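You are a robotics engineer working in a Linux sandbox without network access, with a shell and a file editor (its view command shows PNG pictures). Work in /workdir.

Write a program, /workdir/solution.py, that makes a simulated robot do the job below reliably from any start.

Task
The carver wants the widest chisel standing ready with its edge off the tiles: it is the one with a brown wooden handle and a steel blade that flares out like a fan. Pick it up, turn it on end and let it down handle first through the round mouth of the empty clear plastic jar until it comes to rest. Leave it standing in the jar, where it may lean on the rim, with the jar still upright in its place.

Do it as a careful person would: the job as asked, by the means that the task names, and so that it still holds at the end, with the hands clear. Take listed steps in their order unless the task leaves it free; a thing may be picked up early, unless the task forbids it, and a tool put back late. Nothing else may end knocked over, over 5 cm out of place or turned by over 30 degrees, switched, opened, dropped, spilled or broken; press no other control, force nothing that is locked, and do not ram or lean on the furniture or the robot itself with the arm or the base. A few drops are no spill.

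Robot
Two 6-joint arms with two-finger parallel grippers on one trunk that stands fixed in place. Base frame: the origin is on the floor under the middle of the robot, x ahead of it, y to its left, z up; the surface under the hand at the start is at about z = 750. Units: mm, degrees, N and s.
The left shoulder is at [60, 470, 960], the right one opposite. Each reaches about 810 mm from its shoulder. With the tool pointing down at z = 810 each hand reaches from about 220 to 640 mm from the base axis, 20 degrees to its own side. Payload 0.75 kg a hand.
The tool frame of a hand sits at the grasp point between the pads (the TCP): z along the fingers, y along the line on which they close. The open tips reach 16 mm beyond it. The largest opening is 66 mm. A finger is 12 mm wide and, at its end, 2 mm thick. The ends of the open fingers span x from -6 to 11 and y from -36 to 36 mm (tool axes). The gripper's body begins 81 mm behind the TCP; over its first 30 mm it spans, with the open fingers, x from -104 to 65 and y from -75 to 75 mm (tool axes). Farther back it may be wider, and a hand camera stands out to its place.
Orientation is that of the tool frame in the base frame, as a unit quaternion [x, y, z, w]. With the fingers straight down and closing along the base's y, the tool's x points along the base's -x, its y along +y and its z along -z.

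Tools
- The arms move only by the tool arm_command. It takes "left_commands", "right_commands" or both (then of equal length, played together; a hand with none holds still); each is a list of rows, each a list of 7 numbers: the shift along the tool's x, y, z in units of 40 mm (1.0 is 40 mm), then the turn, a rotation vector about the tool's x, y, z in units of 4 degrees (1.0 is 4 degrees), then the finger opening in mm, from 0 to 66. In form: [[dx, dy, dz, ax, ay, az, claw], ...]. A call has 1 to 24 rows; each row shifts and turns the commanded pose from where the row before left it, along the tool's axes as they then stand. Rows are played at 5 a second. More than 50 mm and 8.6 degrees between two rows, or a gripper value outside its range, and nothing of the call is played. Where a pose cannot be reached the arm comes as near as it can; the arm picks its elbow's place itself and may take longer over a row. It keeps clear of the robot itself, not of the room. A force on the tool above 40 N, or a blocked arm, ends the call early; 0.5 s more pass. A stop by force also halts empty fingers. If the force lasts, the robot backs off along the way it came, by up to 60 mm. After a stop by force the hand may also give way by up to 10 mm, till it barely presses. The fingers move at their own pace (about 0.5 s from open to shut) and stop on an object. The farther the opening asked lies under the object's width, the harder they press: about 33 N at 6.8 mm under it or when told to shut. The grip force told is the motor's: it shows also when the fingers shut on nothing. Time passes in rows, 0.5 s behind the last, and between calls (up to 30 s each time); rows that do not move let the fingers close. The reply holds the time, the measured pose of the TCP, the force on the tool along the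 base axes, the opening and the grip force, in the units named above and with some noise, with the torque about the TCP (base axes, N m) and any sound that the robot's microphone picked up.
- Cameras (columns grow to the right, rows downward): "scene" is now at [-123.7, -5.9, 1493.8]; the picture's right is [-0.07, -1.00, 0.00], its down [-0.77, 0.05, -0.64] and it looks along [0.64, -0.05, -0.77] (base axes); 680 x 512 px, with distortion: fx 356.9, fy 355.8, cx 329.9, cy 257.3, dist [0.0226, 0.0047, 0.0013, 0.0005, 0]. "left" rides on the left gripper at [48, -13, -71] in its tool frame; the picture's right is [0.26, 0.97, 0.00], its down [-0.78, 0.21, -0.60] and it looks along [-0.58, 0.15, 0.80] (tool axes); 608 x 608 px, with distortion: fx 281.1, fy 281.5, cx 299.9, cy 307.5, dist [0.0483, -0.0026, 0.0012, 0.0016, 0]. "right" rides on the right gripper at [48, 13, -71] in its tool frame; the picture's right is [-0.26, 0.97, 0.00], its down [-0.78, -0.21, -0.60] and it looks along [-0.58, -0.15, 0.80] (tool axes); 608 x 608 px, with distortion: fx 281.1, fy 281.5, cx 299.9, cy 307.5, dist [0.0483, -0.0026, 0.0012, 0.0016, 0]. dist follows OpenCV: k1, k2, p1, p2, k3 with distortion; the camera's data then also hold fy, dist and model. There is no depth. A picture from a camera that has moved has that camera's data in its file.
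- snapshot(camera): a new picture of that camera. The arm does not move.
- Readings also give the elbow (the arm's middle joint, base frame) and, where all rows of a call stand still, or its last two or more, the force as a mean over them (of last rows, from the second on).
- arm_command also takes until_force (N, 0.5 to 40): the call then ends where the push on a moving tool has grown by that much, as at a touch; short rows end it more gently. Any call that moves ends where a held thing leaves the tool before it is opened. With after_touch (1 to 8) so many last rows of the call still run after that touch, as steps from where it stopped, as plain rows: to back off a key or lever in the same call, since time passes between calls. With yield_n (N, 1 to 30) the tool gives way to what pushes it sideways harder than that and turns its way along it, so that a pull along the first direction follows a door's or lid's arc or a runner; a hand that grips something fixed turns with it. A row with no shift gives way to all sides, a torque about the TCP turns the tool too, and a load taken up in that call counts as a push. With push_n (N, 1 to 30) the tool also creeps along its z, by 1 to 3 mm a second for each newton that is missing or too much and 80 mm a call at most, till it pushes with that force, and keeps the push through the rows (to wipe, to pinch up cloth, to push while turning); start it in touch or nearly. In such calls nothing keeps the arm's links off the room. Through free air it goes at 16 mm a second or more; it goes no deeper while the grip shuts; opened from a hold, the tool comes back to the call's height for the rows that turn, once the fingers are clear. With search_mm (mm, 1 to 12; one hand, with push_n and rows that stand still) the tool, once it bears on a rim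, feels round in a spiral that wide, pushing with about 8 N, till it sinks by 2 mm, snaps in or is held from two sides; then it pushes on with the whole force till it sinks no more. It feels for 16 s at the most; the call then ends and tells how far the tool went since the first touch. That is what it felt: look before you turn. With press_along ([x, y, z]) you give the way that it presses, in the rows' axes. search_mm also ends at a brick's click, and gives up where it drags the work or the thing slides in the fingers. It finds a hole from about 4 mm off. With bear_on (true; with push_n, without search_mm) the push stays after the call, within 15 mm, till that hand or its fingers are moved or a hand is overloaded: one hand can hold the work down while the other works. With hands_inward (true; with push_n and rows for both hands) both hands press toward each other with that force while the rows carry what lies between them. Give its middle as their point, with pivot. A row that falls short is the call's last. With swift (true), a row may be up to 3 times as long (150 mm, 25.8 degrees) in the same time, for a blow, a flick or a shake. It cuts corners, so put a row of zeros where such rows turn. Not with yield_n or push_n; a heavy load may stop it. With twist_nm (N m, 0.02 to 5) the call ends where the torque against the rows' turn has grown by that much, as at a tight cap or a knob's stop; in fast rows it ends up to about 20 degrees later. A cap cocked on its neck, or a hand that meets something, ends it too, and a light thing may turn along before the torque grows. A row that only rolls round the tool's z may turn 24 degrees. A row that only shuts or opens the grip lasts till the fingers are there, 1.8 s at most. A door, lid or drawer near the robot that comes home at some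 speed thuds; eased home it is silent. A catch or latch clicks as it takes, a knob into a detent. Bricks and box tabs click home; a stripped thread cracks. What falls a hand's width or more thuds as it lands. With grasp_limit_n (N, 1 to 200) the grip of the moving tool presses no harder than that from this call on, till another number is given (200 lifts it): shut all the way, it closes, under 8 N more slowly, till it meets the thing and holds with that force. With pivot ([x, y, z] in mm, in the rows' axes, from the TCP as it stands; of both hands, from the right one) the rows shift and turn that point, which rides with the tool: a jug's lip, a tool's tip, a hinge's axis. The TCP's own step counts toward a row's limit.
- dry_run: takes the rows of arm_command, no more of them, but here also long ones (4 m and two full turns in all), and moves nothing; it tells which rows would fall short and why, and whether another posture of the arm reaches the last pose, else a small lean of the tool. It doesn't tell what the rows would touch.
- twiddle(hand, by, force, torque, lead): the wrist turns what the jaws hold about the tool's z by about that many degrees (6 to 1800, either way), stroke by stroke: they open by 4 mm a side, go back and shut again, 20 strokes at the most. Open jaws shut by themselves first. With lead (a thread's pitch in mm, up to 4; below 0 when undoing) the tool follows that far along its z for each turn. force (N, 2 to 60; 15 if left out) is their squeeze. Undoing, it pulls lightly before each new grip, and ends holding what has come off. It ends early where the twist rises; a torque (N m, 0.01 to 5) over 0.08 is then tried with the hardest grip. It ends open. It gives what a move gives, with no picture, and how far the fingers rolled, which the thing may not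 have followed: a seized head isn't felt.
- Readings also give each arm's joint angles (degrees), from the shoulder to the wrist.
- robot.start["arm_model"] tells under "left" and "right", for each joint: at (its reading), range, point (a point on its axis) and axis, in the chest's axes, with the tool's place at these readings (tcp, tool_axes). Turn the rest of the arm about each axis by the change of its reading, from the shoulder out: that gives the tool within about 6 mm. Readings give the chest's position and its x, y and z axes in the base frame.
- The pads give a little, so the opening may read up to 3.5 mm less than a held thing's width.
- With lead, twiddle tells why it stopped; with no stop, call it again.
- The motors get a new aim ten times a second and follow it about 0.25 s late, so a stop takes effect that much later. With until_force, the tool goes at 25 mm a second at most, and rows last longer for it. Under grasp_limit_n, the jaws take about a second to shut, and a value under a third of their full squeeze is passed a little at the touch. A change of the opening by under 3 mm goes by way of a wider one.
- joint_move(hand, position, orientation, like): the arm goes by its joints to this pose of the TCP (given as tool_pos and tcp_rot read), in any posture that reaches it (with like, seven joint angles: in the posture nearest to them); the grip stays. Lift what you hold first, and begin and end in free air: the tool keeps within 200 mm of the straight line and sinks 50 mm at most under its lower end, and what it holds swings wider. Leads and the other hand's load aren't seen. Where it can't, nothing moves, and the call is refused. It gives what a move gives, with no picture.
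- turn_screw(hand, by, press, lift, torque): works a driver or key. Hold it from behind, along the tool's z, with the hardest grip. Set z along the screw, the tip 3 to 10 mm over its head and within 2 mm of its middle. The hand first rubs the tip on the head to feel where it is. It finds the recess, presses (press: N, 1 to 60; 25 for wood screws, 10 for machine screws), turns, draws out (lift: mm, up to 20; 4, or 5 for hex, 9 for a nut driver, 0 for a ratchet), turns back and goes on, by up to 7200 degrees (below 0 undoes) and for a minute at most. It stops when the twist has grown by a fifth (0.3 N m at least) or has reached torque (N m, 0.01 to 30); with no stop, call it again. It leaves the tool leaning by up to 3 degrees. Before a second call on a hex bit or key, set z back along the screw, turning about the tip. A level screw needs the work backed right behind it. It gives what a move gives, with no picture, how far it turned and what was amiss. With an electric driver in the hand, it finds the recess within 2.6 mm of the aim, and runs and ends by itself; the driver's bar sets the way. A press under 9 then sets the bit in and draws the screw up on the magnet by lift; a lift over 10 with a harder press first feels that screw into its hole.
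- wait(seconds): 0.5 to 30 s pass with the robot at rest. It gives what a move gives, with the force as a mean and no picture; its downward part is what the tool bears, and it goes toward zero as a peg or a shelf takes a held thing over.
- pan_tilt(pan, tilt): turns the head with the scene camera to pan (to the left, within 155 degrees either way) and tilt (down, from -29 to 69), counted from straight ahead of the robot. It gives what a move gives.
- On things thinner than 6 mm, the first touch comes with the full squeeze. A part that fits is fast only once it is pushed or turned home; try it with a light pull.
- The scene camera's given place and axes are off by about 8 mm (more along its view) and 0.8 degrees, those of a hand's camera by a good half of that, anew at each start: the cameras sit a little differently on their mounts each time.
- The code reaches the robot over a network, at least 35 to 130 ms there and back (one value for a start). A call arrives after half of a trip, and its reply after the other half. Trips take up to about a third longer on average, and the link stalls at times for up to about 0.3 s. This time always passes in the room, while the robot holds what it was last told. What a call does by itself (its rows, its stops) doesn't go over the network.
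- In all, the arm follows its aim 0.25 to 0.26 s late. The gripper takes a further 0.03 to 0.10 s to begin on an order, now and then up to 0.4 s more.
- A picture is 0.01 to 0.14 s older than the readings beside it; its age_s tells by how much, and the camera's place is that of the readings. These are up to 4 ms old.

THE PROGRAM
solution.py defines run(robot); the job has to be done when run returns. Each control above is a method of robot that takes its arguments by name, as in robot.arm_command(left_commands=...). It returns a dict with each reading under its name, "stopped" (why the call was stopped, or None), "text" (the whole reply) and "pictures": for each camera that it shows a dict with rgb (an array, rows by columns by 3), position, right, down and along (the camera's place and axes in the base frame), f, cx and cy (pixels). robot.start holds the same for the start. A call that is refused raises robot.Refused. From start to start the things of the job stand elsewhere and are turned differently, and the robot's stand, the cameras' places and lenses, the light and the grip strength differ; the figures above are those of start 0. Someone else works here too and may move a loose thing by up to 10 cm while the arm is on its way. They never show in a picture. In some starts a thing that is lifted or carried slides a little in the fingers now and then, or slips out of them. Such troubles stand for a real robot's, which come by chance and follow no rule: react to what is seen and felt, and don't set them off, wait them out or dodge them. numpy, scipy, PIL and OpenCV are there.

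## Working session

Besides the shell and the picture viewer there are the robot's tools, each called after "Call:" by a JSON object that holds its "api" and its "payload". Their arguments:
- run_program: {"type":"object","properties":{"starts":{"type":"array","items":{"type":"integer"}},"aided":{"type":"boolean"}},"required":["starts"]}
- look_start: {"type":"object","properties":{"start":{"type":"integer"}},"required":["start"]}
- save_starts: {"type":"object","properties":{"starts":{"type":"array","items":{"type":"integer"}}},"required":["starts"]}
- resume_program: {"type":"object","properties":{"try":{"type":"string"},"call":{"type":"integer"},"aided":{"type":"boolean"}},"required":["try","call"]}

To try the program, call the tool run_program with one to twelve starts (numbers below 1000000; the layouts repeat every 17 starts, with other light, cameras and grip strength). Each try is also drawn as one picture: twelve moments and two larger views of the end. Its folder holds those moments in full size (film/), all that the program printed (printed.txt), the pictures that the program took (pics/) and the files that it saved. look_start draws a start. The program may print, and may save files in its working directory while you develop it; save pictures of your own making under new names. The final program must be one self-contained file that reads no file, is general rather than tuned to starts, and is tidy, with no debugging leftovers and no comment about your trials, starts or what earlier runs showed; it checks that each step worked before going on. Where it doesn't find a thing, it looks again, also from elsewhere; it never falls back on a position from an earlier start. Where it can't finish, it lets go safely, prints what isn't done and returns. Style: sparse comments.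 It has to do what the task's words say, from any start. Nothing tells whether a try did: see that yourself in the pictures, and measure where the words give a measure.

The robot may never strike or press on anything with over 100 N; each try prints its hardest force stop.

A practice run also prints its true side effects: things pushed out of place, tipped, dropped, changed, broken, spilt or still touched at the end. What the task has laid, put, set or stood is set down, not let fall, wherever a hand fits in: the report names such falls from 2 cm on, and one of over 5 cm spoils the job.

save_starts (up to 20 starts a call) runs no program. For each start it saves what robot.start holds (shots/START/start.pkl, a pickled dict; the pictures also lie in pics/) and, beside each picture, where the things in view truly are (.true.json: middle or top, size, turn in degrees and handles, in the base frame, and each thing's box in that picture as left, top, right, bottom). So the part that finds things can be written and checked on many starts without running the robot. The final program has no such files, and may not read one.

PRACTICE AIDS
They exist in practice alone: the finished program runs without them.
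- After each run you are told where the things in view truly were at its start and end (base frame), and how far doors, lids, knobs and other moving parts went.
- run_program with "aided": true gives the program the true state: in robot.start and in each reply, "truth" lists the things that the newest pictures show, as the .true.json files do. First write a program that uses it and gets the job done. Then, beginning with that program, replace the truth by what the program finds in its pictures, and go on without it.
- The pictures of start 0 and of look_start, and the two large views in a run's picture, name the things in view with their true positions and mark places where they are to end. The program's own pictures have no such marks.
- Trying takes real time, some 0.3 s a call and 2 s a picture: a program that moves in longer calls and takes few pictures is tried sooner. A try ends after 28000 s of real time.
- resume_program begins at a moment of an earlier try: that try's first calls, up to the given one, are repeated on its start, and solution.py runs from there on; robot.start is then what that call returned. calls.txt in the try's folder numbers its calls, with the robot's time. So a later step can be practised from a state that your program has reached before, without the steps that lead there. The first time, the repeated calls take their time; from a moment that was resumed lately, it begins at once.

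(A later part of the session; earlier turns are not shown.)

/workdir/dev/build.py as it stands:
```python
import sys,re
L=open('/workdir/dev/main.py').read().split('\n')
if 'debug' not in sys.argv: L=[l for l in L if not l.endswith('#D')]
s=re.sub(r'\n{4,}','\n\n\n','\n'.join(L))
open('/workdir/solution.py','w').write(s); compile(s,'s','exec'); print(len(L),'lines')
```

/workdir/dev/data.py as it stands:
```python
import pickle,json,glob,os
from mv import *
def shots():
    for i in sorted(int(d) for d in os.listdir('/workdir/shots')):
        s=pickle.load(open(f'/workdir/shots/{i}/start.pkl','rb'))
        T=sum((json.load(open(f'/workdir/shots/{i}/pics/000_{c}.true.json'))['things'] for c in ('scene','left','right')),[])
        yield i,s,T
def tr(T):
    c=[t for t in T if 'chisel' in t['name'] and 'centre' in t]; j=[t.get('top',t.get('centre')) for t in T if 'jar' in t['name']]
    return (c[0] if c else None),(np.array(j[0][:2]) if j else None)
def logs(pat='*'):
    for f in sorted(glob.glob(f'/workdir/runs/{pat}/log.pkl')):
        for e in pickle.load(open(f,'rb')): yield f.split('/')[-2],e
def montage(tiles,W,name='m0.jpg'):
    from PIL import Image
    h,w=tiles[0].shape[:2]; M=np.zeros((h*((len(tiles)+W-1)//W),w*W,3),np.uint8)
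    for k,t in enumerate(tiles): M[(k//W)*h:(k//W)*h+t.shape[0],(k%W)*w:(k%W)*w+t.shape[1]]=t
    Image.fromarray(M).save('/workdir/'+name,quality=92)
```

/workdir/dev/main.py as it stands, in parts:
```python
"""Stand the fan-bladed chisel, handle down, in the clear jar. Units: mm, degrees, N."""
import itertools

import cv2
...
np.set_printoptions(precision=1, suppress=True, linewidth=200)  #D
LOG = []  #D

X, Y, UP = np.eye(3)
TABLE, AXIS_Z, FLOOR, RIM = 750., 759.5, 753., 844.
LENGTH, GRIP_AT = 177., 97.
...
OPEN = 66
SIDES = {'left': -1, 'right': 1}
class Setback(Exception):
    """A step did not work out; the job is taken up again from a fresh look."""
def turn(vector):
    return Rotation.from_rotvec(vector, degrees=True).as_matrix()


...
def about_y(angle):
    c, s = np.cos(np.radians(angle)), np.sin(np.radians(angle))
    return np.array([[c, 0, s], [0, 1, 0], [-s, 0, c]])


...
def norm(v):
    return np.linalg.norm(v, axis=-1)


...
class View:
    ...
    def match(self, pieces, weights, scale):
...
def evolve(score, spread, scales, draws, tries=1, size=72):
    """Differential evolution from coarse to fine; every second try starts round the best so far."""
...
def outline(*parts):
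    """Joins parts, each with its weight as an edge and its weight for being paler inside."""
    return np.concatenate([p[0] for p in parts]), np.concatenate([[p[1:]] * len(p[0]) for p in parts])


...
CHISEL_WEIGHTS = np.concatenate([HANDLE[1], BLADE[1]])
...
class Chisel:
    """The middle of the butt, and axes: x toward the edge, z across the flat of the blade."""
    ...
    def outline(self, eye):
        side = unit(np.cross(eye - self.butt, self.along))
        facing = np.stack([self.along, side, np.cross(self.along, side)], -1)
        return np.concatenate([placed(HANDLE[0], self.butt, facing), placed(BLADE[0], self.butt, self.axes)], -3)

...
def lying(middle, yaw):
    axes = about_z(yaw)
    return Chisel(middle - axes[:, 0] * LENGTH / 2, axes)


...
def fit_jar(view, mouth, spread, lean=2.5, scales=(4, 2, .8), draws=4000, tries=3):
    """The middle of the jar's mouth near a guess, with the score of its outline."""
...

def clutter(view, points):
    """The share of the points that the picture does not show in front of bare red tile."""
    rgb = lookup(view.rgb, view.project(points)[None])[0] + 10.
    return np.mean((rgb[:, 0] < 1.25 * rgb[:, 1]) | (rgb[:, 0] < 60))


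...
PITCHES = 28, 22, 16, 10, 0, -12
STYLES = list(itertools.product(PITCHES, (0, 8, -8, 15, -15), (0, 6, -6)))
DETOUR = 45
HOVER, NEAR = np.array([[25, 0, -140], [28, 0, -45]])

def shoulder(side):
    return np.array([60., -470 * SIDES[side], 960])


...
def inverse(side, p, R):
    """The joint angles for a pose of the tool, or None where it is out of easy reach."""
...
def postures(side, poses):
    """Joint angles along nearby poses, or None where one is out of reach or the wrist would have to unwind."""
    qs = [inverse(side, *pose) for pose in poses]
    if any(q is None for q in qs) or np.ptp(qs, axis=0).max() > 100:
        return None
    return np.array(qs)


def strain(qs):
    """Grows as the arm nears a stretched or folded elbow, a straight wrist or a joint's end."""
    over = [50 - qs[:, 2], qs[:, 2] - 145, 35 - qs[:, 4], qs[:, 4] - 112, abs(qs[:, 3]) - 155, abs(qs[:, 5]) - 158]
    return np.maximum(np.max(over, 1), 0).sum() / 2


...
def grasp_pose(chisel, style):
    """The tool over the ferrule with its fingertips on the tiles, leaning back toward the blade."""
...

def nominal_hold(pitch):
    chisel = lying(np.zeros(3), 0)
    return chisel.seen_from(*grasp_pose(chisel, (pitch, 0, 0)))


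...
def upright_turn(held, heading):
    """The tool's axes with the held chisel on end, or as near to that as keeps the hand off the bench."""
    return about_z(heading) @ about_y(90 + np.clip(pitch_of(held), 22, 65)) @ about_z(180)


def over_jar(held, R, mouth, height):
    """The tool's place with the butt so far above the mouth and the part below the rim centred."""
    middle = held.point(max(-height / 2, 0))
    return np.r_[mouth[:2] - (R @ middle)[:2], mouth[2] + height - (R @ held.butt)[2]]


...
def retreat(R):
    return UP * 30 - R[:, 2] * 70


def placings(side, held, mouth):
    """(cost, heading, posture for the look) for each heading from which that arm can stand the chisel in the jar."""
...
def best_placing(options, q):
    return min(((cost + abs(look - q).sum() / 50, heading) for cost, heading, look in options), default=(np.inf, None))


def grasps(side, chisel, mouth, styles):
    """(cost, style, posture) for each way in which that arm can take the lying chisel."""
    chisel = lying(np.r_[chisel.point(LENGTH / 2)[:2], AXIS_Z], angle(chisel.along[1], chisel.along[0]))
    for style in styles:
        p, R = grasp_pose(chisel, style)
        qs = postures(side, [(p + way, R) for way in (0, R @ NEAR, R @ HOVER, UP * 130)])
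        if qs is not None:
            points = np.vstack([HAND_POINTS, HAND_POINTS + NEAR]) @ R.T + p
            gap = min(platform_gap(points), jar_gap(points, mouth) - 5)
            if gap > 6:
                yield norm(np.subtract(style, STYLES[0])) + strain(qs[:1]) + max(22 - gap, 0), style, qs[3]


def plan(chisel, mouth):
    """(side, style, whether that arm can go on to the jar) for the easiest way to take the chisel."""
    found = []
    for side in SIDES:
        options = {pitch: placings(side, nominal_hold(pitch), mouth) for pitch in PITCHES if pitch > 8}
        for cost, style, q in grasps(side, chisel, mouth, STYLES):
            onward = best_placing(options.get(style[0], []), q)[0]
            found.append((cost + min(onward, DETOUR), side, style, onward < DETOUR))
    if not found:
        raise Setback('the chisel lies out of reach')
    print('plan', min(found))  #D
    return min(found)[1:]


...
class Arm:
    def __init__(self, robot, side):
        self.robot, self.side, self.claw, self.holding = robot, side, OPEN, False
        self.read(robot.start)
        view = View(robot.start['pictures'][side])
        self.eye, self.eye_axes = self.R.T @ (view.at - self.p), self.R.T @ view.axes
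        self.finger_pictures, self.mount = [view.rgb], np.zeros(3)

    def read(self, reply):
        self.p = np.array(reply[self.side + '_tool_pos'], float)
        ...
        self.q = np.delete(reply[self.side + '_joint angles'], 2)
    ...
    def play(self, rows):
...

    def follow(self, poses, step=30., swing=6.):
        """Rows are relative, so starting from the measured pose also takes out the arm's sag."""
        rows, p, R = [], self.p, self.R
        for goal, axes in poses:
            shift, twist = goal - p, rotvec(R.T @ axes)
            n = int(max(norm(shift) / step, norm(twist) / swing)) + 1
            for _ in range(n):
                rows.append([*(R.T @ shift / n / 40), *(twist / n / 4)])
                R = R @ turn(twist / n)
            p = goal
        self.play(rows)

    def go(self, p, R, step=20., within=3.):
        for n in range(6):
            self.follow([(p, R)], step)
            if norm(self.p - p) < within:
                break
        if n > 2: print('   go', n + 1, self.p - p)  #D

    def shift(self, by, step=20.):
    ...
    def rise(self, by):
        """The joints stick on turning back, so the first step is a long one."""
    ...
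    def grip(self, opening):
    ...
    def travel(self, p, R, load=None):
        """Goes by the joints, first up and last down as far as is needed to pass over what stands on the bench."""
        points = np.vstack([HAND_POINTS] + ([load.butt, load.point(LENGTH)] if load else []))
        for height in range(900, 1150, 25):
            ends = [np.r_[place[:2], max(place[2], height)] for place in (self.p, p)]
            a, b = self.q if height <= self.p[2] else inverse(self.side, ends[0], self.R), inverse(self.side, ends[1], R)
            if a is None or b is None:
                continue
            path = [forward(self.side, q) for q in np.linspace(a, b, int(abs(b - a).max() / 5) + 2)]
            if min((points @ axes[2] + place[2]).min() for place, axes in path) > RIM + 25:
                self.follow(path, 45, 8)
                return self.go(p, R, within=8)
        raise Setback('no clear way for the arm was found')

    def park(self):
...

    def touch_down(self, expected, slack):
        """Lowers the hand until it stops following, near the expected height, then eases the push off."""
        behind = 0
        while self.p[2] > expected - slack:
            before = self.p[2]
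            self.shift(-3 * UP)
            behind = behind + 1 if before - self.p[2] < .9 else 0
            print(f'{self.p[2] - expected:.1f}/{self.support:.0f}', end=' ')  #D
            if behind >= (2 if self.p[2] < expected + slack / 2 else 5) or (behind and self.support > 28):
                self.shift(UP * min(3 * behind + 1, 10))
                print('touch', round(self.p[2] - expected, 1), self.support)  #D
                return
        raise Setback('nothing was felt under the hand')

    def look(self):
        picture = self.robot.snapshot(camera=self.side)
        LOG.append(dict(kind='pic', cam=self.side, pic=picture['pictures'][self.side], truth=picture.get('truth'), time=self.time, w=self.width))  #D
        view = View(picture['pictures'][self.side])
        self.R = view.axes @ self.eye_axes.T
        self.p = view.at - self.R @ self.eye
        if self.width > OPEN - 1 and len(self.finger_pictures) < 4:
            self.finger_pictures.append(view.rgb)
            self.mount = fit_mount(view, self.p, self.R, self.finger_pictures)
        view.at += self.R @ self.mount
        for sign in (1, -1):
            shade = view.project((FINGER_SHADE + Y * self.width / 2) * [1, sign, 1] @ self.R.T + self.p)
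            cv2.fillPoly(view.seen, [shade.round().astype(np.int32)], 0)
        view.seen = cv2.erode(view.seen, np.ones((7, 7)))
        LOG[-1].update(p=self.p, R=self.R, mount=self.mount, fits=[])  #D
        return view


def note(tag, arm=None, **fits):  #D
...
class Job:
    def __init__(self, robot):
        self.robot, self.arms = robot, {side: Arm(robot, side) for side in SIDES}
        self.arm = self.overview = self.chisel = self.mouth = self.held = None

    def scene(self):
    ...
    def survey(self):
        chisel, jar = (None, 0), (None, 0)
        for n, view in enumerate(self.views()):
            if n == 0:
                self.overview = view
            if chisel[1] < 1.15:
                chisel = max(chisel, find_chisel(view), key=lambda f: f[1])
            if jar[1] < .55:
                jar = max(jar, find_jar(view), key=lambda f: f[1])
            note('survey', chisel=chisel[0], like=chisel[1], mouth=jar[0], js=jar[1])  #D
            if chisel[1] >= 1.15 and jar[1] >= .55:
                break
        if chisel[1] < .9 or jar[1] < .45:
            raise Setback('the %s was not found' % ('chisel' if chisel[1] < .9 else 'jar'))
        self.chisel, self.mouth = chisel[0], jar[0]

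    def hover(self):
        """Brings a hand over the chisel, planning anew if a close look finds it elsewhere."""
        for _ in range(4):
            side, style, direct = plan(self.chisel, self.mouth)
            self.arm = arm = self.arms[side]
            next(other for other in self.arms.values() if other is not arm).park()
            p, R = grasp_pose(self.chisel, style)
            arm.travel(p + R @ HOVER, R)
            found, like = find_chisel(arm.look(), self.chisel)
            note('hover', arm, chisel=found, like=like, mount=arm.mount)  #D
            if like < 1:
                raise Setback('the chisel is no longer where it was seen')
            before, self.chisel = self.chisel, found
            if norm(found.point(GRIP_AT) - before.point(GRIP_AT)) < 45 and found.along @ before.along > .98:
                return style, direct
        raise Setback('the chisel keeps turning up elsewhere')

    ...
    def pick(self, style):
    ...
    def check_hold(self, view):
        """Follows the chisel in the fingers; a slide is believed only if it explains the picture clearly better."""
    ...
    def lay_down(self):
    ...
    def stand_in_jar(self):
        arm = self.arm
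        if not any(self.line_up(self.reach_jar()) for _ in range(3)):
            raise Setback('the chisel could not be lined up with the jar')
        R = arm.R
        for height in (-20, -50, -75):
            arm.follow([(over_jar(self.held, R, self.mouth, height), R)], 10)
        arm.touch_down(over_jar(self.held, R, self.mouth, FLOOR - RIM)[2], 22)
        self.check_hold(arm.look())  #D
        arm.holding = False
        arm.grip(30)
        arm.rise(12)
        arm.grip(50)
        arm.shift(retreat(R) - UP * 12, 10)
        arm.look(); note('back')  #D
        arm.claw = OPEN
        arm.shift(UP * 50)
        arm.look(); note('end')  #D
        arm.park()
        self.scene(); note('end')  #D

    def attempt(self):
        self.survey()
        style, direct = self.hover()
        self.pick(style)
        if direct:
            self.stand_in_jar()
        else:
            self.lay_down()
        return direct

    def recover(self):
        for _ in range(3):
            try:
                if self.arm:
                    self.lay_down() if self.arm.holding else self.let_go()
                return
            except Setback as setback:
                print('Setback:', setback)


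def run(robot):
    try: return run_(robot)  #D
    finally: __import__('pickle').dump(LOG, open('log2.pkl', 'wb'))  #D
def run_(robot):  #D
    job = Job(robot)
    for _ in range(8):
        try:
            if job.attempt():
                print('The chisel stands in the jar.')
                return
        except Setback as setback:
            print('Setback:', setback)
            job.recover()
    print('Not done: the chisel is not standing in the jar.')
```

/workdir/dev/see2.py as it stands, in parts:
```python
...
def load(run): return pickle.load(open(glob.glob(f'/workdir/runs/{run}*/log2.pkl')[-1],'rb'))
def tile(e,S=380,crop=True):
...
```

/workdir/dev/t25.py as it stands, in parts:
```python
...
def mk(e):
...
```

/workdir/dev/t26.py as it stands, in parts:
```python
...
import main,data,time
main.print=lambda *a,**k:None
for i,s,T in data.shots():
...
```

View /workdir/m0.jpg

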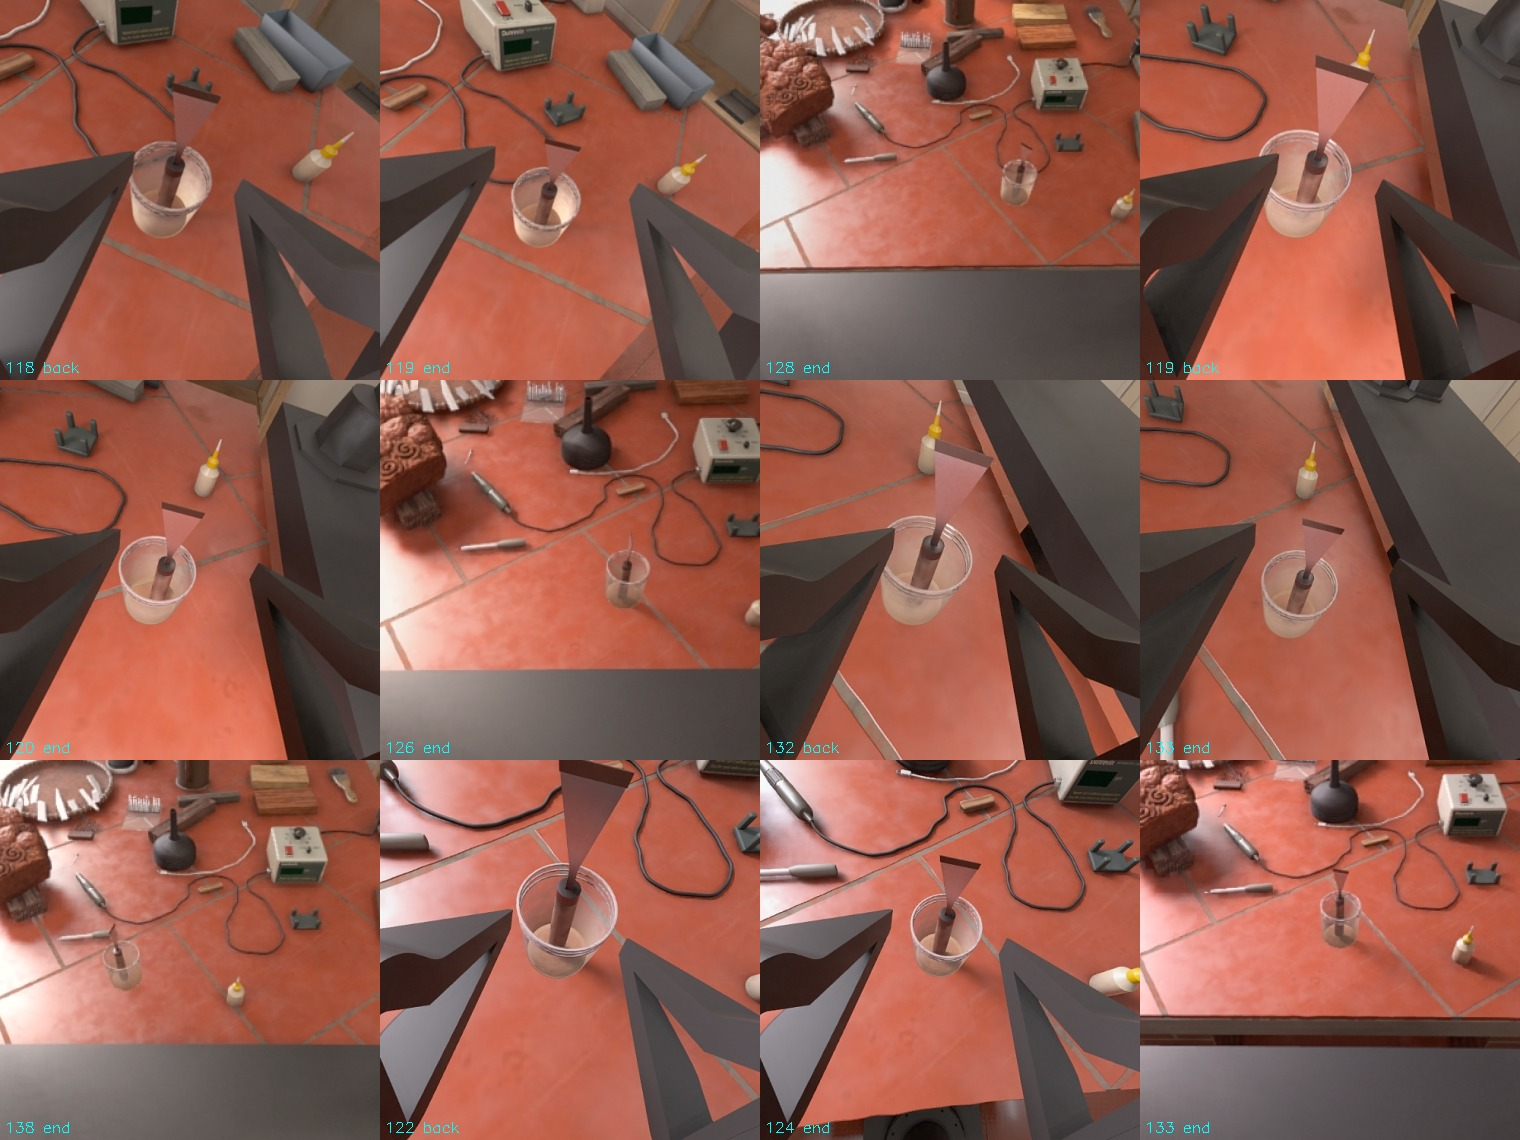

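```bash
cd /workdir/dev; python - <<'E'
s=open('main.py').read()
s=s.replace('''def clutter(view, points):''','''def fit_standing(view, mouth):
    """The best match of a chisel that stands or leans in the jar."""
    spread = np.array([12, 12, 12, 12, 2, 70.])

    def varied(x):
        foot, at_rim = (x[..., i:i + 2] / np.maximum(norm(x[..., i:i + 2])[..., None] / 29, 1) for i in (0, 2))
        lean = np.cross(UP, (at_rim - foot) @ [X, Y]) * np.degrees(1 / (RIM - FLOOR))
        axes = turn(lean) @ turn(x[..., 5:] * UP) @ about_y(-90)
        return mouth + foot @ [X, Y] + (x[..., 4:5] + FLOOR - RIM) * UP, axes

    def score(x, scale):
        return view.match(Chisel(*varied(x)).outline(view.at), CHISEL_WEIGHTS * [1, 0], scale) - .004 * x[..., 4] ** 2

    x, best = evolve(score, spread, (3, 1.5, .8), 6000, 3)
    return Chisel(*varied(x), best)


def clutter(view, points):''')
open('main.py','w').write(s)
E
cat > t28.py <<'E'
from t25 import *
from data import tr
import glob,time
T=[]
for f in sorted(glob.glob('/workdir/runs/0[01][19]_*/log2.pkl')):
    run=f.split('/')[-2]; o=[]
    for e in load(run):
        if e['kind']!='pic' or e.get('tag') not in ('back','end','hover','survey'): continue
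        c,j=tr(e['truth'])
        if j is None: continue
        v=View(e['pic']) if e['cam']=='scene' else mk(e)
        m,js=fit_jar(v,np.r_[j,RIM],[10,10,6])
        if js<.3: continue
        t=time.time(); c=fit_standing(v,m); o.append(f"{e['tag']}/{e['cam'][0]} {js:.2f} {c.score:.2f}")
        if e['tag'] in('end',): e['fits']=[('chisel',c.butt,c.axes),('jar',m)]; T.append(tile(e,300))
    print(run,' | '.join(o),time.time()-t)
montage(T,5)
E
python t28.py
```

```text
009_start1 survey/s 0.86 0.27 | back/l 0.90 0.56 | end/l 0.93 0.54 | end/s 0.78 0.26 2.1365649700164795
009_start4 survey/s 0.78 0.18 | back/r 0.89 0.46 | end/r 0.88 0.47 | end/s 0.69 0.34 2.222058057785034
011_start209 survey/s 0.87 0.28 | hover/l 0.50 0.16 | survey/s 0.87 0.26 | hover/l 0.56 0.17 | survey/s 0.87 0.26 | survey/s 0.87 0.31 | survey/s 0.87 0.30 | survey/s 0.86 0.26 | survey/s 0.87 0.26 | survey/s 0.86 0.30 1.4566199779510498
011_start214 survey/s 0.70 0.23 | hover/l 0.37 0.11 | back/l 0.79 0.51 | end/l 0.89 0.54 | end/s 0.67 0.27 1.4065728187561035
011_start216 survey/s 0.85 0.38 | hover/l 0.43 0.19 | back/l 0.80 0.49 | end/l 0.94 0.50 | end/s 0.80 0.32 1.3980305194854736
011_start218 survey/s 0.77 0.23 | survey/l 0.41 0.21 | back/l 0.74 0.46 | end/l 0.89 0.46 | end/s 0.70 0.29 1.3990590572357178
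```

View /workdir/m0.jpg

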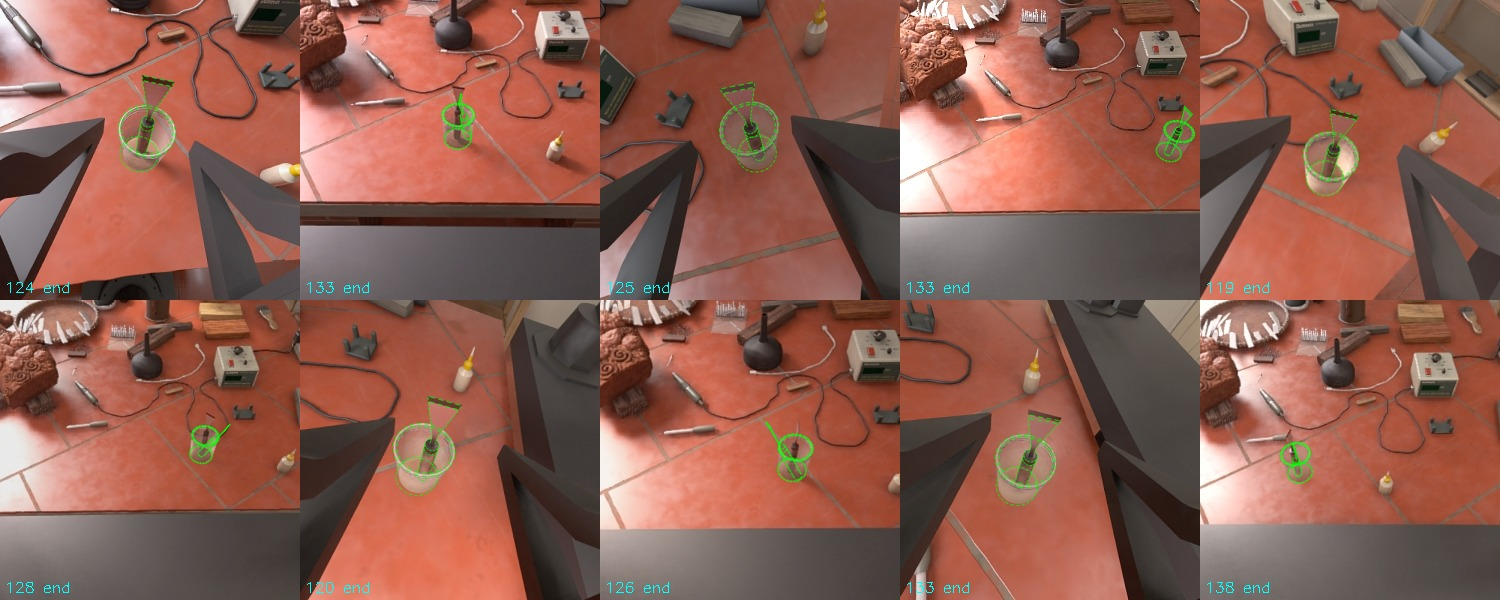

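```bash
cd /workdir/dev; cp main.py main_v2.py; python - <<'E'
s=open('main.py').read()
def rep(a,b,n=1):
    global s
    assert s.count(a)==n,(a,s.count(a))
    s=s.replace(a,b)
# debug printing
rep("LOG = []  #D\n","LOG = []  #D\ndef dbg(*a, **k): LOG.append(dict(kind='text', text=' '.join(map(str, a)) + k.get('end', '\\n')))  #D\n")
import re
s='\n'.join(re.sub(r'\bprint\(','dbg(',l) if l.endswith('#D') else l for l in s.split('\n'))
rep("            print('Setback:', setback)\n            job.recover()","            print('Setback:', setback)\n            dbg('SETBACK', setback)  #D\n            job.recover()")
rep("                print('Setback:', setback)\n","                print('Setback:', setback)\n                dbg('SETBACK in recover', setback)  #D\n")
# planner
rep('''def nominal_hold(pitch):''','''def hover_place(p, R):
    return np.maximum(p + R @ HOVER, UP * 900 - 1e3 * (X + Y))


def nominal_hold(pitch):''')
rep("np.maximum(p + R @ HOVER, UP * 900 - 1e3 * (X + Y))","raised(p + R @ HOVER, 900)")
rep('''def shoulder(side):''','''def raised(p, height):
    return np.r_[p[:2], max(p[2], height)]


def shoulder(side):''')
rep("qs = postures(side, [(p + way, R) for way in (0, R @ NEAR, R @ HOVER, UP * 130)])","qs = postures(side, [(place, R) for place in (p, p + R @ NEAR, hover_place(p, R), p + UP * 135)])")
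rep("yield norm(np.subtract(style, STYLES[0])) + strain(qs[:1]) + max(22 - gap, 0), style, qs[3]","cost = norm(np.subtract(style, STYLES[0])) + (strain(qs[:1]) + strain(qs)) * .6 + max(22 - gap, 0)\n                yield cost, style, qs[3]")
rep("def plan(chisel, mouth):","def plan(chisel, mouth, failed=()):")
rep("            found.append((cost + min(onward, DETOUR), side, style, onward < DETOUR))","            cost += sum(max(12 - norm(np.subtract(style, s)) / 2, 0) for other, s in failed if other == side)\n            found.append((cost + min(onward, DETOUR), side, style, onward < DETOUR))")
rep("dbg('plan', min(found))","dbg('plan', round(min(found)[0]), *min(found)[1:])")
rep("arm.travel(p + R @ HOVER, R)","arm.travel(hover_place(p, R), R)")
rep("plan(self.chisel, self.mouth)\n","plan(self.chisel, self.mouth, self.failed)\n")
# motion
rep("ends = [np.r_[place[:2], max(place[2], height)] for place in (self.p, p)]\n            a, b = self.q if height <= self.p[2] else inverse(self.side, ends[0], self.R), inverse(self.side, ends[1], R)",
    "a = self.q if height <= self.p[2] + 8 else inverse(self.side, raised(self.p, height), self.R)\n            b = inverse(self.side, raised(p, height), R)")
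rep("for place, axes in path) > RIM + 25:","for place, axes in path) > self.tallest + 22:")
rep("self.finger_pictures, self.mount = [view.rgb], np.zeros(3)","self.finger_pictures, self.mount, self.tallest = [view.rgb], np.zeros(3), RIM")
rep("    def follow(self, poses, step=30., swing=6.):","    def follow(self, poses, step=30., swing=6., rest=0):")
rep("            p = goal\n        self.play(rows)","            p = goal\n        self.play(rows + [[0] * 6] * rest)")
rep("            self.follow([(p, R)], step)\n","            self.follow([(p, R)], step, rest=2)\n")
rep("self.follow(path, 45, 8)","self.follow(path, 45, 8, rest=2)")
a=s.index("    def touch_down("); b=s.index("    def look(self)")
s=s[:a]+'''    def touch_down(self, expected, slack):
        """Lowers the hand until it stalls against more than the joints' friction, then eases the push off."""
        stalls = 0
        for _ in range(40):
            before = self.p[2]
            self.shift(UP * (-3 if self.support > 1 else -7))
            stalls = stalls + 1 if before - self.p[2] < .9 and self.support > 3 else 0
            dbg(f'{self.p[2] - expected:.1f}/{self.support:.0f}', end=' ')  #D
            firm = 9 if self.p[2] < expected + slack / 2 else 13
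            if stalls >= 6 or self.support > (np.inf, 28, firm)[min(stalls, 2)]:
                self.shift(UP * min(3 * stalls + 1, 10))
                dbg('touch', round(self.p[2] - expected, 1), self.support)  #D
                return
            if self.p[2] < expected - slack:
                break
        raise Setback('nothing was felt under the hand')

'''+s[b:]
# job
rep("self.arm = self.overview = self.chisel = self.mouth = self.held = None","self.arm = self.overview = self.chisel = self.mouth = self.held = None\n        self.failed, self.near_jar = [], False")
a=s.index("        R = arm.R\n        for height in (-20"); b=s.index("    def recover(self)")
s=s[:a]+'''        R = arm.R
        for height in (-20, -50, -72):
            goal = over_jar(self.held, R, self.mouth, height)
            arm.follow([(goal, R)], 10)
            if height == -20:
                if arm.support > 16:
                    raise Setback('the handle met the rim')
                self.check_hold(arm.look())
        arm.touch_down(over_jar(self.held, R, self.mouth, FLOOR - RIM)[2], 22)
        self.check_hold(arm.look())  #D
        arm.holding = False
        arm.grip(30)
        arm.rise(12)
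        arm.grip(50)
        arm.shift(retreat(R) - UP * 12, 10)
        arm.claw = OPEN
        arm.shift(UP * 50)

    def sees_it_standing(self):
        """Looks into the jar from where the hand is, and then from a little higher and aside."""
        arm = self.arm
        for way in (0 * UP, UP * 35 + arm.R[:, 1] * 25 * SIDES[arm.side]):
            arm.shift(way)
            view = arm.look()
            mouth, score = fit_jar(view, np.r_[self.mouth[:2], RIM], [14, 14, 7], tries=4)
            chisel = fit_standing(view, mouth)
            note('stands', mouth=mouth, js=score, chisel=chisel, tilt=np.degrees(np.arccos(chisel.along[2])))  #D
            if score > .5 and chisel.score > .33:
                return True
        return False

    def visit_jar(self):
        held = nominal_hold(PITCHES[0])
        options = [(*best_placing(placings(side, held, self.mouth), arm.q), side) for side, arm in self.arms.items()]
        _, heading, side = min(options, key=lambda o: o[0])
        if heading is None:
            raise Setback('the jar is out of reach')
        self.take_arm(side)
        R = upright_turn(held, heading)
        self.arm.travel(over_jar(held, R, self.mouth, FLOOR - RIM) + retreat(R) + UP * 55, R)

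    def attempt(self):
        """True once the chisel is seen standing in the jar."""
        lies = self.survey()
        if lies < 1.15 and self.near_jar:
            self.visit_jar()
            if self.sees_it_standing():
                return True
        if lies < .9:
            raise Setback('the chisel was not found')
        self.mind_chisel(False)
        style, direct = self.hover()
        self.failed.append((self.arm.side, style))
        self.pick(style)
        self.failed.pop()
        if not direct:
            self.lay_down()
            return False
        try:
            self.stand_in_jar()
        finally:
            self.mind_chisel(not self.arm.holding)
        return self.sees_it_standing()

    def mind_chisel(self, may_stand):
        """While the chisel may be standing in the jar, the arms travel higher."""
        self.near_jar = may_stand
        for arm in self.arms.values():
            arm.tallest = FLOOR + LENGTH if may_stand else RIM

'''+s[b:]
rep('''        if chisel[1] < .9 or jar[1] < .45:
            raise Setback('the %s was not found' % ('chisel' if chisel[1] < .9 else 'jar'))
        self.chisel, self.mouth = chisel[0], jar[0]
''','''        if jar[1] < .45:
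            raise Setback('the jar was not found')
        self.chisel, self.mouth = chisel[0], jar[0]
        return chisel[1]

    def take_arm(self, side):
        self.arm = self.arms[side]
        next(other for other in self.arms.values() if other is not self.arm).park()
        return self.arm
''')
rep('''            self.arm = arm = self.arms[side]
            next(other for other in self.arms.values() if other is not arm).park()
''','''            arm = self.take_arm(side)
''')
rep('''            if job.attempt():
                print('The chisel stands in the jar.')
                return
''','''            if job.attempt():
                print('The chisel stands in the jar.')
                with contextlib.suppress(Setback):
                    job.arm.park()
                job.scene(); note('end')  #D
                return
''')
rep("import itertools\n","import contextlib\nimport itertools\n")
open('main.py','w').write(s)
E
cat > txt.py <<'E'
import sys
from see2 import *
for run in sys.argv[1:]:
    print('=====',run); print(''.join(e['text'] for e in load(run) if e['kind']=='text'))
E
python build.py debug; sed -i 's/main.print=lambda \*a,\*\*k:None/main.dbg=lambda *a,**k:None/' t23.py t26.py; time python t23.py
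```

```text
933 lines
0 ('left', (28, 0, 0), np.True_) ['........', '........', '........']
1 ('left', (28, 8, 6), np.True_) ['........', '........', '........']
2 ('right', (28, -15, -6), np.True_) ['........', '.X......', 'r.......']
3 ('left', (28, -8, 0), np.True_) ['........', 'r..r....', '.......X']
4 ('right', (16, 0, 0), np.True_) ['........', '.....r..', '........']
5 ('left', (22, -15, -6), np.True_) ['........', 'X.....X.', '.....X..']
6 ('left', (28, 0, 0), np.True_) ['........', '........', 'rr...r..']
7 ('left', (28, 0, 0), np.True_) ['........', '........', '........']
8 ('left', (16, 15, 6), np.True_) ['........', '....rr.', '........']
9 ('left', (28, 0, 0), np.True_) ['........', '........', '........']
10 ('left', (22, 8, 6), np.True_) ['.r...r..', 'rrrr...', '.r.rrrrr']
11 ('right', (22, 0, -6), np.True_) ['........', '.XX...X.', 'r.....r.']
12 ('left', (16, 0, 0), np.True_) ['........', '....r...', '........']
13 ('right', (22, 0, 6), np.True_) ['........', '..r.....', '........']
14 ('left', (16, -15, 0), np.True_) ['........', 'X.X...Xr', '........']
15 ('right', (22, 0, 0), np.True_) ['........', '........', '........']
16 ('left', (28, 0, 0), np.True_) ['........', '.......X', '....X...']
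real	1m37.674s
user	1m37.693s
sys	0m0.124s
```

```bash
cd /workdir/dev; cat > t29.py <<'E'
from main import *
import main,data,sys
for i,s,T in data.shots():
    if str(i) not in sys.argv[1:]: continue
    c,j=data.tr(T); m0=np.r_[j,RIM]; ch=lying(np.r_[c['centre'][:2],AXIS_Z],c['yaw']); L=[]
    for side in SIDES:
        options = {pitch: placings(side, nominal_hold(pitch), m0) for pitch in PITCHES if pitch > 8}
        for cost,style,q in grasps(side,ch,m0,STYLES):
            p,R=grasp_pose(ch,style); on=best_placing(options.get(style[0],[]),q)
            L.append((round(cost+min(on[0],45)),side,style,round(cost),on[1],[inverse(side,x,R).round() for x in (p,p+R@NEAR,hover_place(p,R))]))
    print(i); [print(*l[:5],*l[5]) for l in sorted(L,key=lambda l:l[0])[:9]]
E
python t29.py 5 10 8
```

```text
5
23 left (22, -15, -6) 17 -100 [  45.   55.   63.   30.   63. -134.] [  41.   55.   57.   28.   71. -134.] [  36.   47.   51.   27.   84. -132.]
24 left (16, -8, -6) 18 -100 [  48.   56.   58.   19.   67. -123.] [  44.   56.   51.   18.   75. -124.] [  41.   51.   42.   18.   89. -122.]
25 left (16, -15, 0) 19 -100 [  47.   53.   64.   25.   61. -135.] [  43.   53.   58.   23.   68. -136.] [  39.   45.   54.   22.   81. -134.]
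26 left (28, -15, -6) 20 -100 [  43.   58.   58.   34.   70. -136.] [  39.   60.   48.   32.   78. -136.] [  34.   56.   37.   31.   94. -131.]
26 left (22, -15, 0) 19 -100 [  45.   57.   59.   29.   68. -138.] [  41.   58.   49.   27.   76. -138.] [  37.   53.   39.   26.   91. -134.]
26 left (16, -15, -6) 20 -100 [  47.   52.   68.   25.   57. -130.] [  43.   50.   63.   24.   64. -132.] [  39.   41.   61.   22.   75. -130.]
28 left (16, -15, 6) 22 -100 [  47.   55.   61.   24.   64. -140.] [  43.   56.   52.   23.   73. -140.] [  39.   50.   45.   22.   87. -138.]
28 left (10, -15, 0) 23 -30 [  49.   50.   69.   20.   54. -132.] [  45.   48.   65.   19.   61. -133.] [  42.   39.   64.   18.   72. -132.]
29 left (16, -8, 0) 22 -100 [  48.   57.   55.   19.   70. -128.] [  44.   59.   44.   18.   80. -129.] [  42.   56.   31.   18.   96. -126.]
8
34 left (16, 15, 6) 29 -80 [ 21.  15. 143.  62.  22. -77.] [ 15.   4. 150.  49.  27. -69.] [  6. -18. 144.  27.  52. -51.]
34 left (10, 8, 6) 30 -80 [ 27.  15. 141.  31.  20. -43.] [ 24.   2. 146.  24.  27. -39.] [ 20. -17. 141.  15.  50. -31.]
34 left (10, 15, 6) 29 -90 [ 22.  16. 139.  42.  26. -57.] [ 17.   5. 144.  34.  33. -53.] [ 10. -12. 138.  22.  55. -43.]
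35 left (22, 15, 6) 30 -80 [  19.   15.  147.   87.   22. -103.] [ 12.   4. 154.  70.  25. -93.] [  0. -23. 150.  34.  51. -60.]
35 left (16, 15, 0) 30 -80 [ 22.  15. 145.  67.  20. -76.] [ 16.   2. 152.  53.  24. -66.] [  7. -21. 147.  27.  50. -44.]
35 left (10, 8, 0) 31 -80 [ 28.  14. 141.  31.  18. -36.] [ 25.   1. 148.  24.  25. -31.] [ 21. -18. 142.  14.  49. -22.]
35 left (10, -8, 0) 31 -80 [ 41.  14. 142. -31.  17.  34.] [ 44.   1. 148. -23.  24.  28.] [ 48. -19. 143. -13.  49.  19.]
35 left (10, -8, -6) 31 -80 [ 42.  14. 141. -31.  19.  41.] [ 45.   2. 147. -24.  26.  36.] [ 50. -17. 141. -14.  50.  28.]
35 left (10, 15, 0) 30 -80 [ 23.  16. 140.  45.  24. -54.] [ 18.   4. 146.  36.  30. -48.] [ 11. -15. 140.  22.  53. -37.]
10
29 left (22, 8, 6) 17 -40 [ 55.  31. 111.  40.  28. -63.] [ 51.  22. 119.  39.  31. -66.] [ 46.   6. 119.  28.  47. -57.]
29 left (22, 15, 6) 17 -40 [ 52.  33. 108.  44.  36. -66.] [ 47.  25. 115.  42.  39. -69.] [ 41.  10. 113.  32.  55. -60.]
30 left (22, 15, 0) 18 -40 [ 52.  32. 110.  46.  33. -63.] [ 48.  23. 118.  45.  35. -65.] [ 42.   8. 117.  33.  51. -55.]
33 left (28, 15, 6) 17 -40 [ 50.  32. 113.  58.  33. -81.] [ 45.  24. 120.  56.  35. -84.] [ 38.   7. 120.  40.  51. -70.]
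33 left (22, 15, -6) 21 -40 [ 53.  31. 112.  48.  29. -59.] [ 50.  22. 121.  47.  31. -61.] [ 43.   5. 121.  33.  47. -49.]
34 left (22, 8, 0) 22 -40 [ 56.  30. 113.  40.  25. -57.] [ 52.  21. 121.  40.  27. -60.] [ 47.   4. 122.  27.  43. -49.]
35 left (28, 15, 0) 19 -40 [ 51.  31. 115.  62.  29. -79.] [ 47.  23. 123.  61.  31. -82.] [ 39.   4. 124.  41.  47. -65.]
37 left (28, 8, 6) 21 -40 [ 53.  30. 116.  58.  25. -83.] [ 49.  22. 124.  57.  27. -86.] [ 42.   3. 125.  37.  43. -68.]
41 left (22, 8, -6) 29 -40 [ 57.  29. 114.  39.  22. -51.] [ 54.  20. 123.  39.  23. -53.] [ 50.   2. 124.  25.  40. -40.]
```

Call:
{"api": "run_program", "payload": {"starts": [226,212,206,215,204,207,211,213], "aided": true}}

```text
start 226: the program ran to its end; ended at 146 s after 72 calls; force stops 0; side effects: none; picture: runs/012_start226/film.png
truly, at the start (base frame, mm): extra wide flat chisel middle [379.0, 10.0, 759.0], turned 12.0 degrees; plastic jar top [377.0, -100.0, 753.0], turned -90.0 degrees; plastic jar middle [377.0, -100.0, 797.0], turned -90.0 degrees; glue bottle middle [317.0, -350.0, 799.0], turned -90.0 degrees; marking scriber middle [606.0, 213.0, 759.0], turned 98.0 degrees; handpiece rest middle [660.0, -350.0, 765.0], turned -90.0 degrees
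truly, at the end (base frame, mm): extra wide flat chisel middle [368.0, -95.0, 843.0], turned -171.0 degrees; plastic jar top [377.0, -100.0, 753.0], turned -90.0 degrees; glue bottle middle [317.0, -350.0, 799.0], turned -90.0 degrees
truly, parts that move: collet ring turns from 0 (shut) to 60 (open) degrees: -0 at the start, -0 to -0 on the way, -0 at the end
The chisel stands in the jar.

start 212: the program ran to its end; ended at 276 s after 123 calls; force stops 2, the hardest at 40 N; side effects: none; picture: runs/012_start212/film.png
truly, at the start (base frame, mm): extra wide flat chisel middle [303.0, 300.0, 759.0], turned 144.0 degrees; plastic jar top [380.0, 117.0, 753.0], turned -90.0 degrees; plastic jar middle [380.0, 117.0, 797.0], turned -90.0 degrees; glue bottle middle [320.0, -133.0, 799.0], turned -90.0 degrees; marking scriber middle [506.0, 263.0, 759.0], turned 98.0 degrees; handpiece cord middle [609.0, -79.0, 753.0]; rotary handpiece middle [676.0, 281.0, 763.0], turned 126.0 degrees; collet ring middle [676.0, 281.0, 763.0], turned to -0.0 degrees (shut 0.0, open 60.0)
truly, at the end (base frame, mm): extra wide flat chisel middle [381.0, 93.0, 841.0], turned -74.0 degrees; plastic jar top [380.0, 117.0, 753.0], turned -90.0 degrees; whetstone soaking trough middle [560.0, -625.0, 777.0], turned 0.0 degrees; large whetstone middle [580.0, -530.0, 764.0], turned -10.0 degrees
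truly, parts that move: collet ring turns from 0 (shut) to 60 (open) degrees: -0 at the start, -0 to -0 on the way, -0 at the end
Setback: the arm stopped: stopped in row 1 (left hand): the force on the tool passed its limit at 40 N (the readings are from after the stop); the commanded pose is now the measured one
Setback: the arm stopped: stopped in row 1 (left hand): the force on the tool passed its limit at 40 N (the readings are from after the stop); the commanded pose is now the measured one
The chisel stands in the jar.

start 206: the program ran to its end; ended at 142 s after 66 calls; force stops 0; side effects: none; picture: runs/012_start206/film.png
truly, at the start (base frame, mm): extra wide flat chisel middle [253.0, 47.0, 759.0], turned -96.0 degrees; plastic jar top [430.0, -42.0, 753.0], turned -90.0 degrees; plastic jar middle [430.0, -42.0, 797.0], turned -90.0 degrees; glue bottle middle [370.0, -292.0, 799.0], turned -90.0 degrees; marking scriber middle [556.0, 213.0, 759.0], turned 98.0 degrees
truly, at the end (base frame, mm): extra wide flat chisel middle [429.0, -45.0, 843.0], turned -127.0 degrees; plastic jar top [430.0, -42.0, 753.0], turned -90.0 degrees; glue bottle middle [370.0, -292.0, 799.0], turned -90.0 degrees; large whetstone middle [630.0, -580.0, 764.0], turned -10.0 degrees; whetstone soaking trough middle [610.0, -675.0, 777.0], turned 0.0 degrees
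truly, parts that move: power switch turns from -14 (shut) to 14 (open) degrees: -14 at the start, -14 to -14 on the way, -14 at the end; collet ring turns from 0 (shut) to 60 (open) degrees: -0 at the start, -0 to -0 on the way, -0 at the end
The chisel stands in the jar.

start 215: the program ran to its end; ended at 141 s after 69 calls; force stops 0; side effects: none; picture: runs/012_start215/film.png
truly, at the start (base frame, mm): extra wide flat chisel middle [249.0, 86.0, 759.0], turned -82.0 degrees; plastic jar top [380.0, -37.0, 753.0], turned -90.0 degrees; marking scriber middle [506.0, 213.0, 759.0], turned 98.0 degrees; plastic jar middle [380.0, -37.0, 797.0], turned -90.0 degrees; glue bottle middle [320.0, -287.0, 799.0], turned -90.0 degrees; rotary handpiece middle [676.0, 231.0, 763.0], turned 126.0 degrees; collet ring middle [676.0, 231.0, 763.0], turned to -0.0 degrees (shut 0.0, open 60.0); rough prop block middle [689.0, 436.0, 772.0], turned -149.0 degrees; handpiece cord middle [609.0, -129.0, 753.0]; handpiece rest middle [560.0, -350.0, 765.0], turned -90.0 degrees
truly, at the end (base frame, mm): extra wide flat chisel middle [383.0, -38.0, 843.0], turned -107.0 degrees; glue bottle middle [320.0, -287.0, 799.0], turned -90.0 degrees; large whetstone middle [580.0, -580.0, 764.0], turned -10.0 degrees; whetstone soaking trough middle [560.0, -675.0, 777.0], turned 0.0 degrees; handpiece rest middle [560.0, -350.0, 765.0], turned -90.0 degrees
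truly, parts that move: collet ring turns from 0 (shut) to 60 (open) degrees: -0 at the start, -0 to -0 on the way, -0 at the end; direction switch slides from 0 (shut) to 16 (open) mm: 0 at the start, 0 to 0 on the way, 0 at the end; power switch turns from -14 (shut) to 14 (open) degrees: -14 at the start, -14 to -14 on the way, -14 at the end
The chisel stands in the jar.

start 204: the program ran to its end; ended at 141 s after 69 calls; force stops 0; side effects: none; picture: runs/012_start204/film.png
truly, at the start (base frame, mm): extra wide flat chisel middle [356.0, 253.0, 759.0], turned -6.0 degrees; plastic jar top [380.0, -18.0, 753.0], turned -90.0 degrees; plastic jar middle [380.0, -18.0, 797.0], turned -90.0 degrees; glue bottle middle [320.0, -268.0, 799.0], turned -90.0 degrees; marking scriber middle [506.0, 163.0, 759.0], turned 98.0 degrees; handpiece cord middle [609.0, -179.0, 753.0]; rough prop block middle [689.0, 386.0, 772.0], turned -149.0 degrees; pale stick offcut middle [686.0, -158.0, 756.0], turned -68.0 degrees; rough prop block middle [659.0, 549.0, 772.0], turned -143.0 degrees; rotary handpiece middle [676.0, 181.0, 763.0], turned 126.0 degrees; collet ring middle [676.0, 181.0, 763.0], turned to -0.0 degrees (shut 0.0, open 60.0)
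truly, at the end (base frame, mm): extra wide flat chisel middle [383.0, -20.0, 843.0], turned -108.0 degrees; plastic jar top [380.0, -19.0, 753.0], turned -90.0 degrees; glue bottle middle [320.0, -268.0, 799.0], turned -90.0 degrees; handpiece rest middle [560.0, -400.0, 765.0], turned -90.0 degrees; large whetstone middle [580.0, -630.0, 764.0], turned -10.0 degrees; whetstone soaking trough middle [560.0, -725.0, 777.0], turned 0.0 degrees
truly, parts that move: collet ring turns from 0 (shut) to 60 (open) degrees: -0 at the start, -0 to -0 on the way, -0 at the end
The chisel stands in the jar.

start 207: the program ran to its end; ended at 152 s after 77 calls; force stops 0; side effects: none; picture: runs/012_start207/film.png
truly, at the start (base frame, mm): extra wide flat chisel middle [290.0, 134.0, 759.0], turned -118.0 degrees; plastic jar top [430.0, 42.0, 753.0], turned -90.0 degrees; plastic jar middle [430.0, 42.0, 797.0], turned -90.0 degrees; glue bottle middle [370.0, -208.0, 799.0], turned -90.0 degrees; marking scriber middle [556.0, 213.0, 759.0], turned 98.0 degrees
truly, at the end (base frame, mm): extra wide flat chisel middle [428.0, 42.0, 843.0], turned -83.0 degrees; glue bottle middle [370.0, -208.0, 799.0], turned -90.0 degrees; large whetstone middle [630.0, -580.0, 764.0], turned -10.0 degrees; whetstone soaking trough middle [610.0, -675.0, 777.0], turned 0.0 degrees
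truly, parts that move: collet ring turns from 0 (shut) to 60 (open) degrees: -0 at the start, -0 to -0 on the way, -0 at the end
The chisel stands in the jar.

start 211: the program ran to its end; ended at 267 s after 118 calls; force stops 0; side effects: none; picture: runs/012_start211/film.png
truly, at the start (base frame, mm): extra wide flat chisel middle [402.0, 121.0, 759.0], turned -168.0 degrees; plastic jar top [416.0, -100.0, 753.0], turned -90.0 degrees; plastic jar middle [416.0, -100.0, 797.0], turned -90.0 degrees; marking scriber middle [606.0, 213.0, 759.0], turned 98.0 degrees; glue bottle middle [356.0, -350.0, 799.0], turned -90.0 degrees
truly, at the end (base frame, mm): extra wide flat chisel middle [409.0, -123.0, 840.0], turned -94.0 degrees; plastic jar top [415.0, -100.0, 753.0], turned -90.0 degrees; glue bottle middle [356.0, -350.0, 799.0], turned -90.0 degrees
truly, parts that move: collet ring turns from 0 (shut) to 60 (open) degrees: -0 at the start, -0 to -0 on the way, -0 at the end
Setback: the chisel is no longer where it was seen
Setback: the chisel is no longer where it was seen
The chisel stands in the jar.

start 213: the program ran to its end; ended at 141 s after 67 calls; force stops 0; side effects: none; picture: runs/012_start213/film.png
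truly, at the start (base frame, mm): extra wide flat chisel middle [371.0, 88.0, 759.0], turned 63.0 degrees; plastic jar top [336.0, -100.0, 753.0], turned -90.0 degrees; plastic jar middle [336.0, -100.0, 797.0], turned -90.0 degrees; marking scriber middle [506.0, 213.0, 759.0], turned 98.0 degrees; glue bottle middle [276.0, -350.0, 799.0], turned -90.0 degrees; handpiece rest middle [560.0, -350.0, 765.0], turned -90.0 degrees; handpiece cord middle [609.0, -129.0, 753.0]; rotary handpiece middle [676.0, 231.0, 763.0], turned 126.0 degrees; collet ring middle [676.0, 231.0, 763.0], turned to -0.0 degrees (shut 0.0, open 60.0); power switch middle [737.0, -316.0, 842.0], turned to -14.0 degrees (shut -14.0, open 14.0); pale stick offcut middle [686.0, -108.0, 756.0], turned -68.0 degrees
truly, at the end (base frame, mm): extra wide flat chisel middle [336.0, -102.0, 843.0], turned -70.0 degrees; plastic jar top [336.0, -100.0, 753.0], turned -90.0 degrees; glue bottle middle [276.0, -350.0, 799.0], turned -90.0 degrees; large whetstone middle [580.0, -580.0, 764.0], turned -10.0 degrees; whetstone soaking trough middle [560.0, -675.0, 777.0], turned 0.0 degrees; handpiece rest middle [560.0, -350.0, 765.0], turned -90.0 degrees
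truly, parts that move: collet ring turns from 0 (shut) to 60 (open) degrees: -0 at the start, -0 to -0 on the way, -0 at the end; power switch turns from -14 (shut) to 14 (open) degrees: -14 at the start, -14 to -14 on the way, -14 at the end
The chisel stands in the jar.
```

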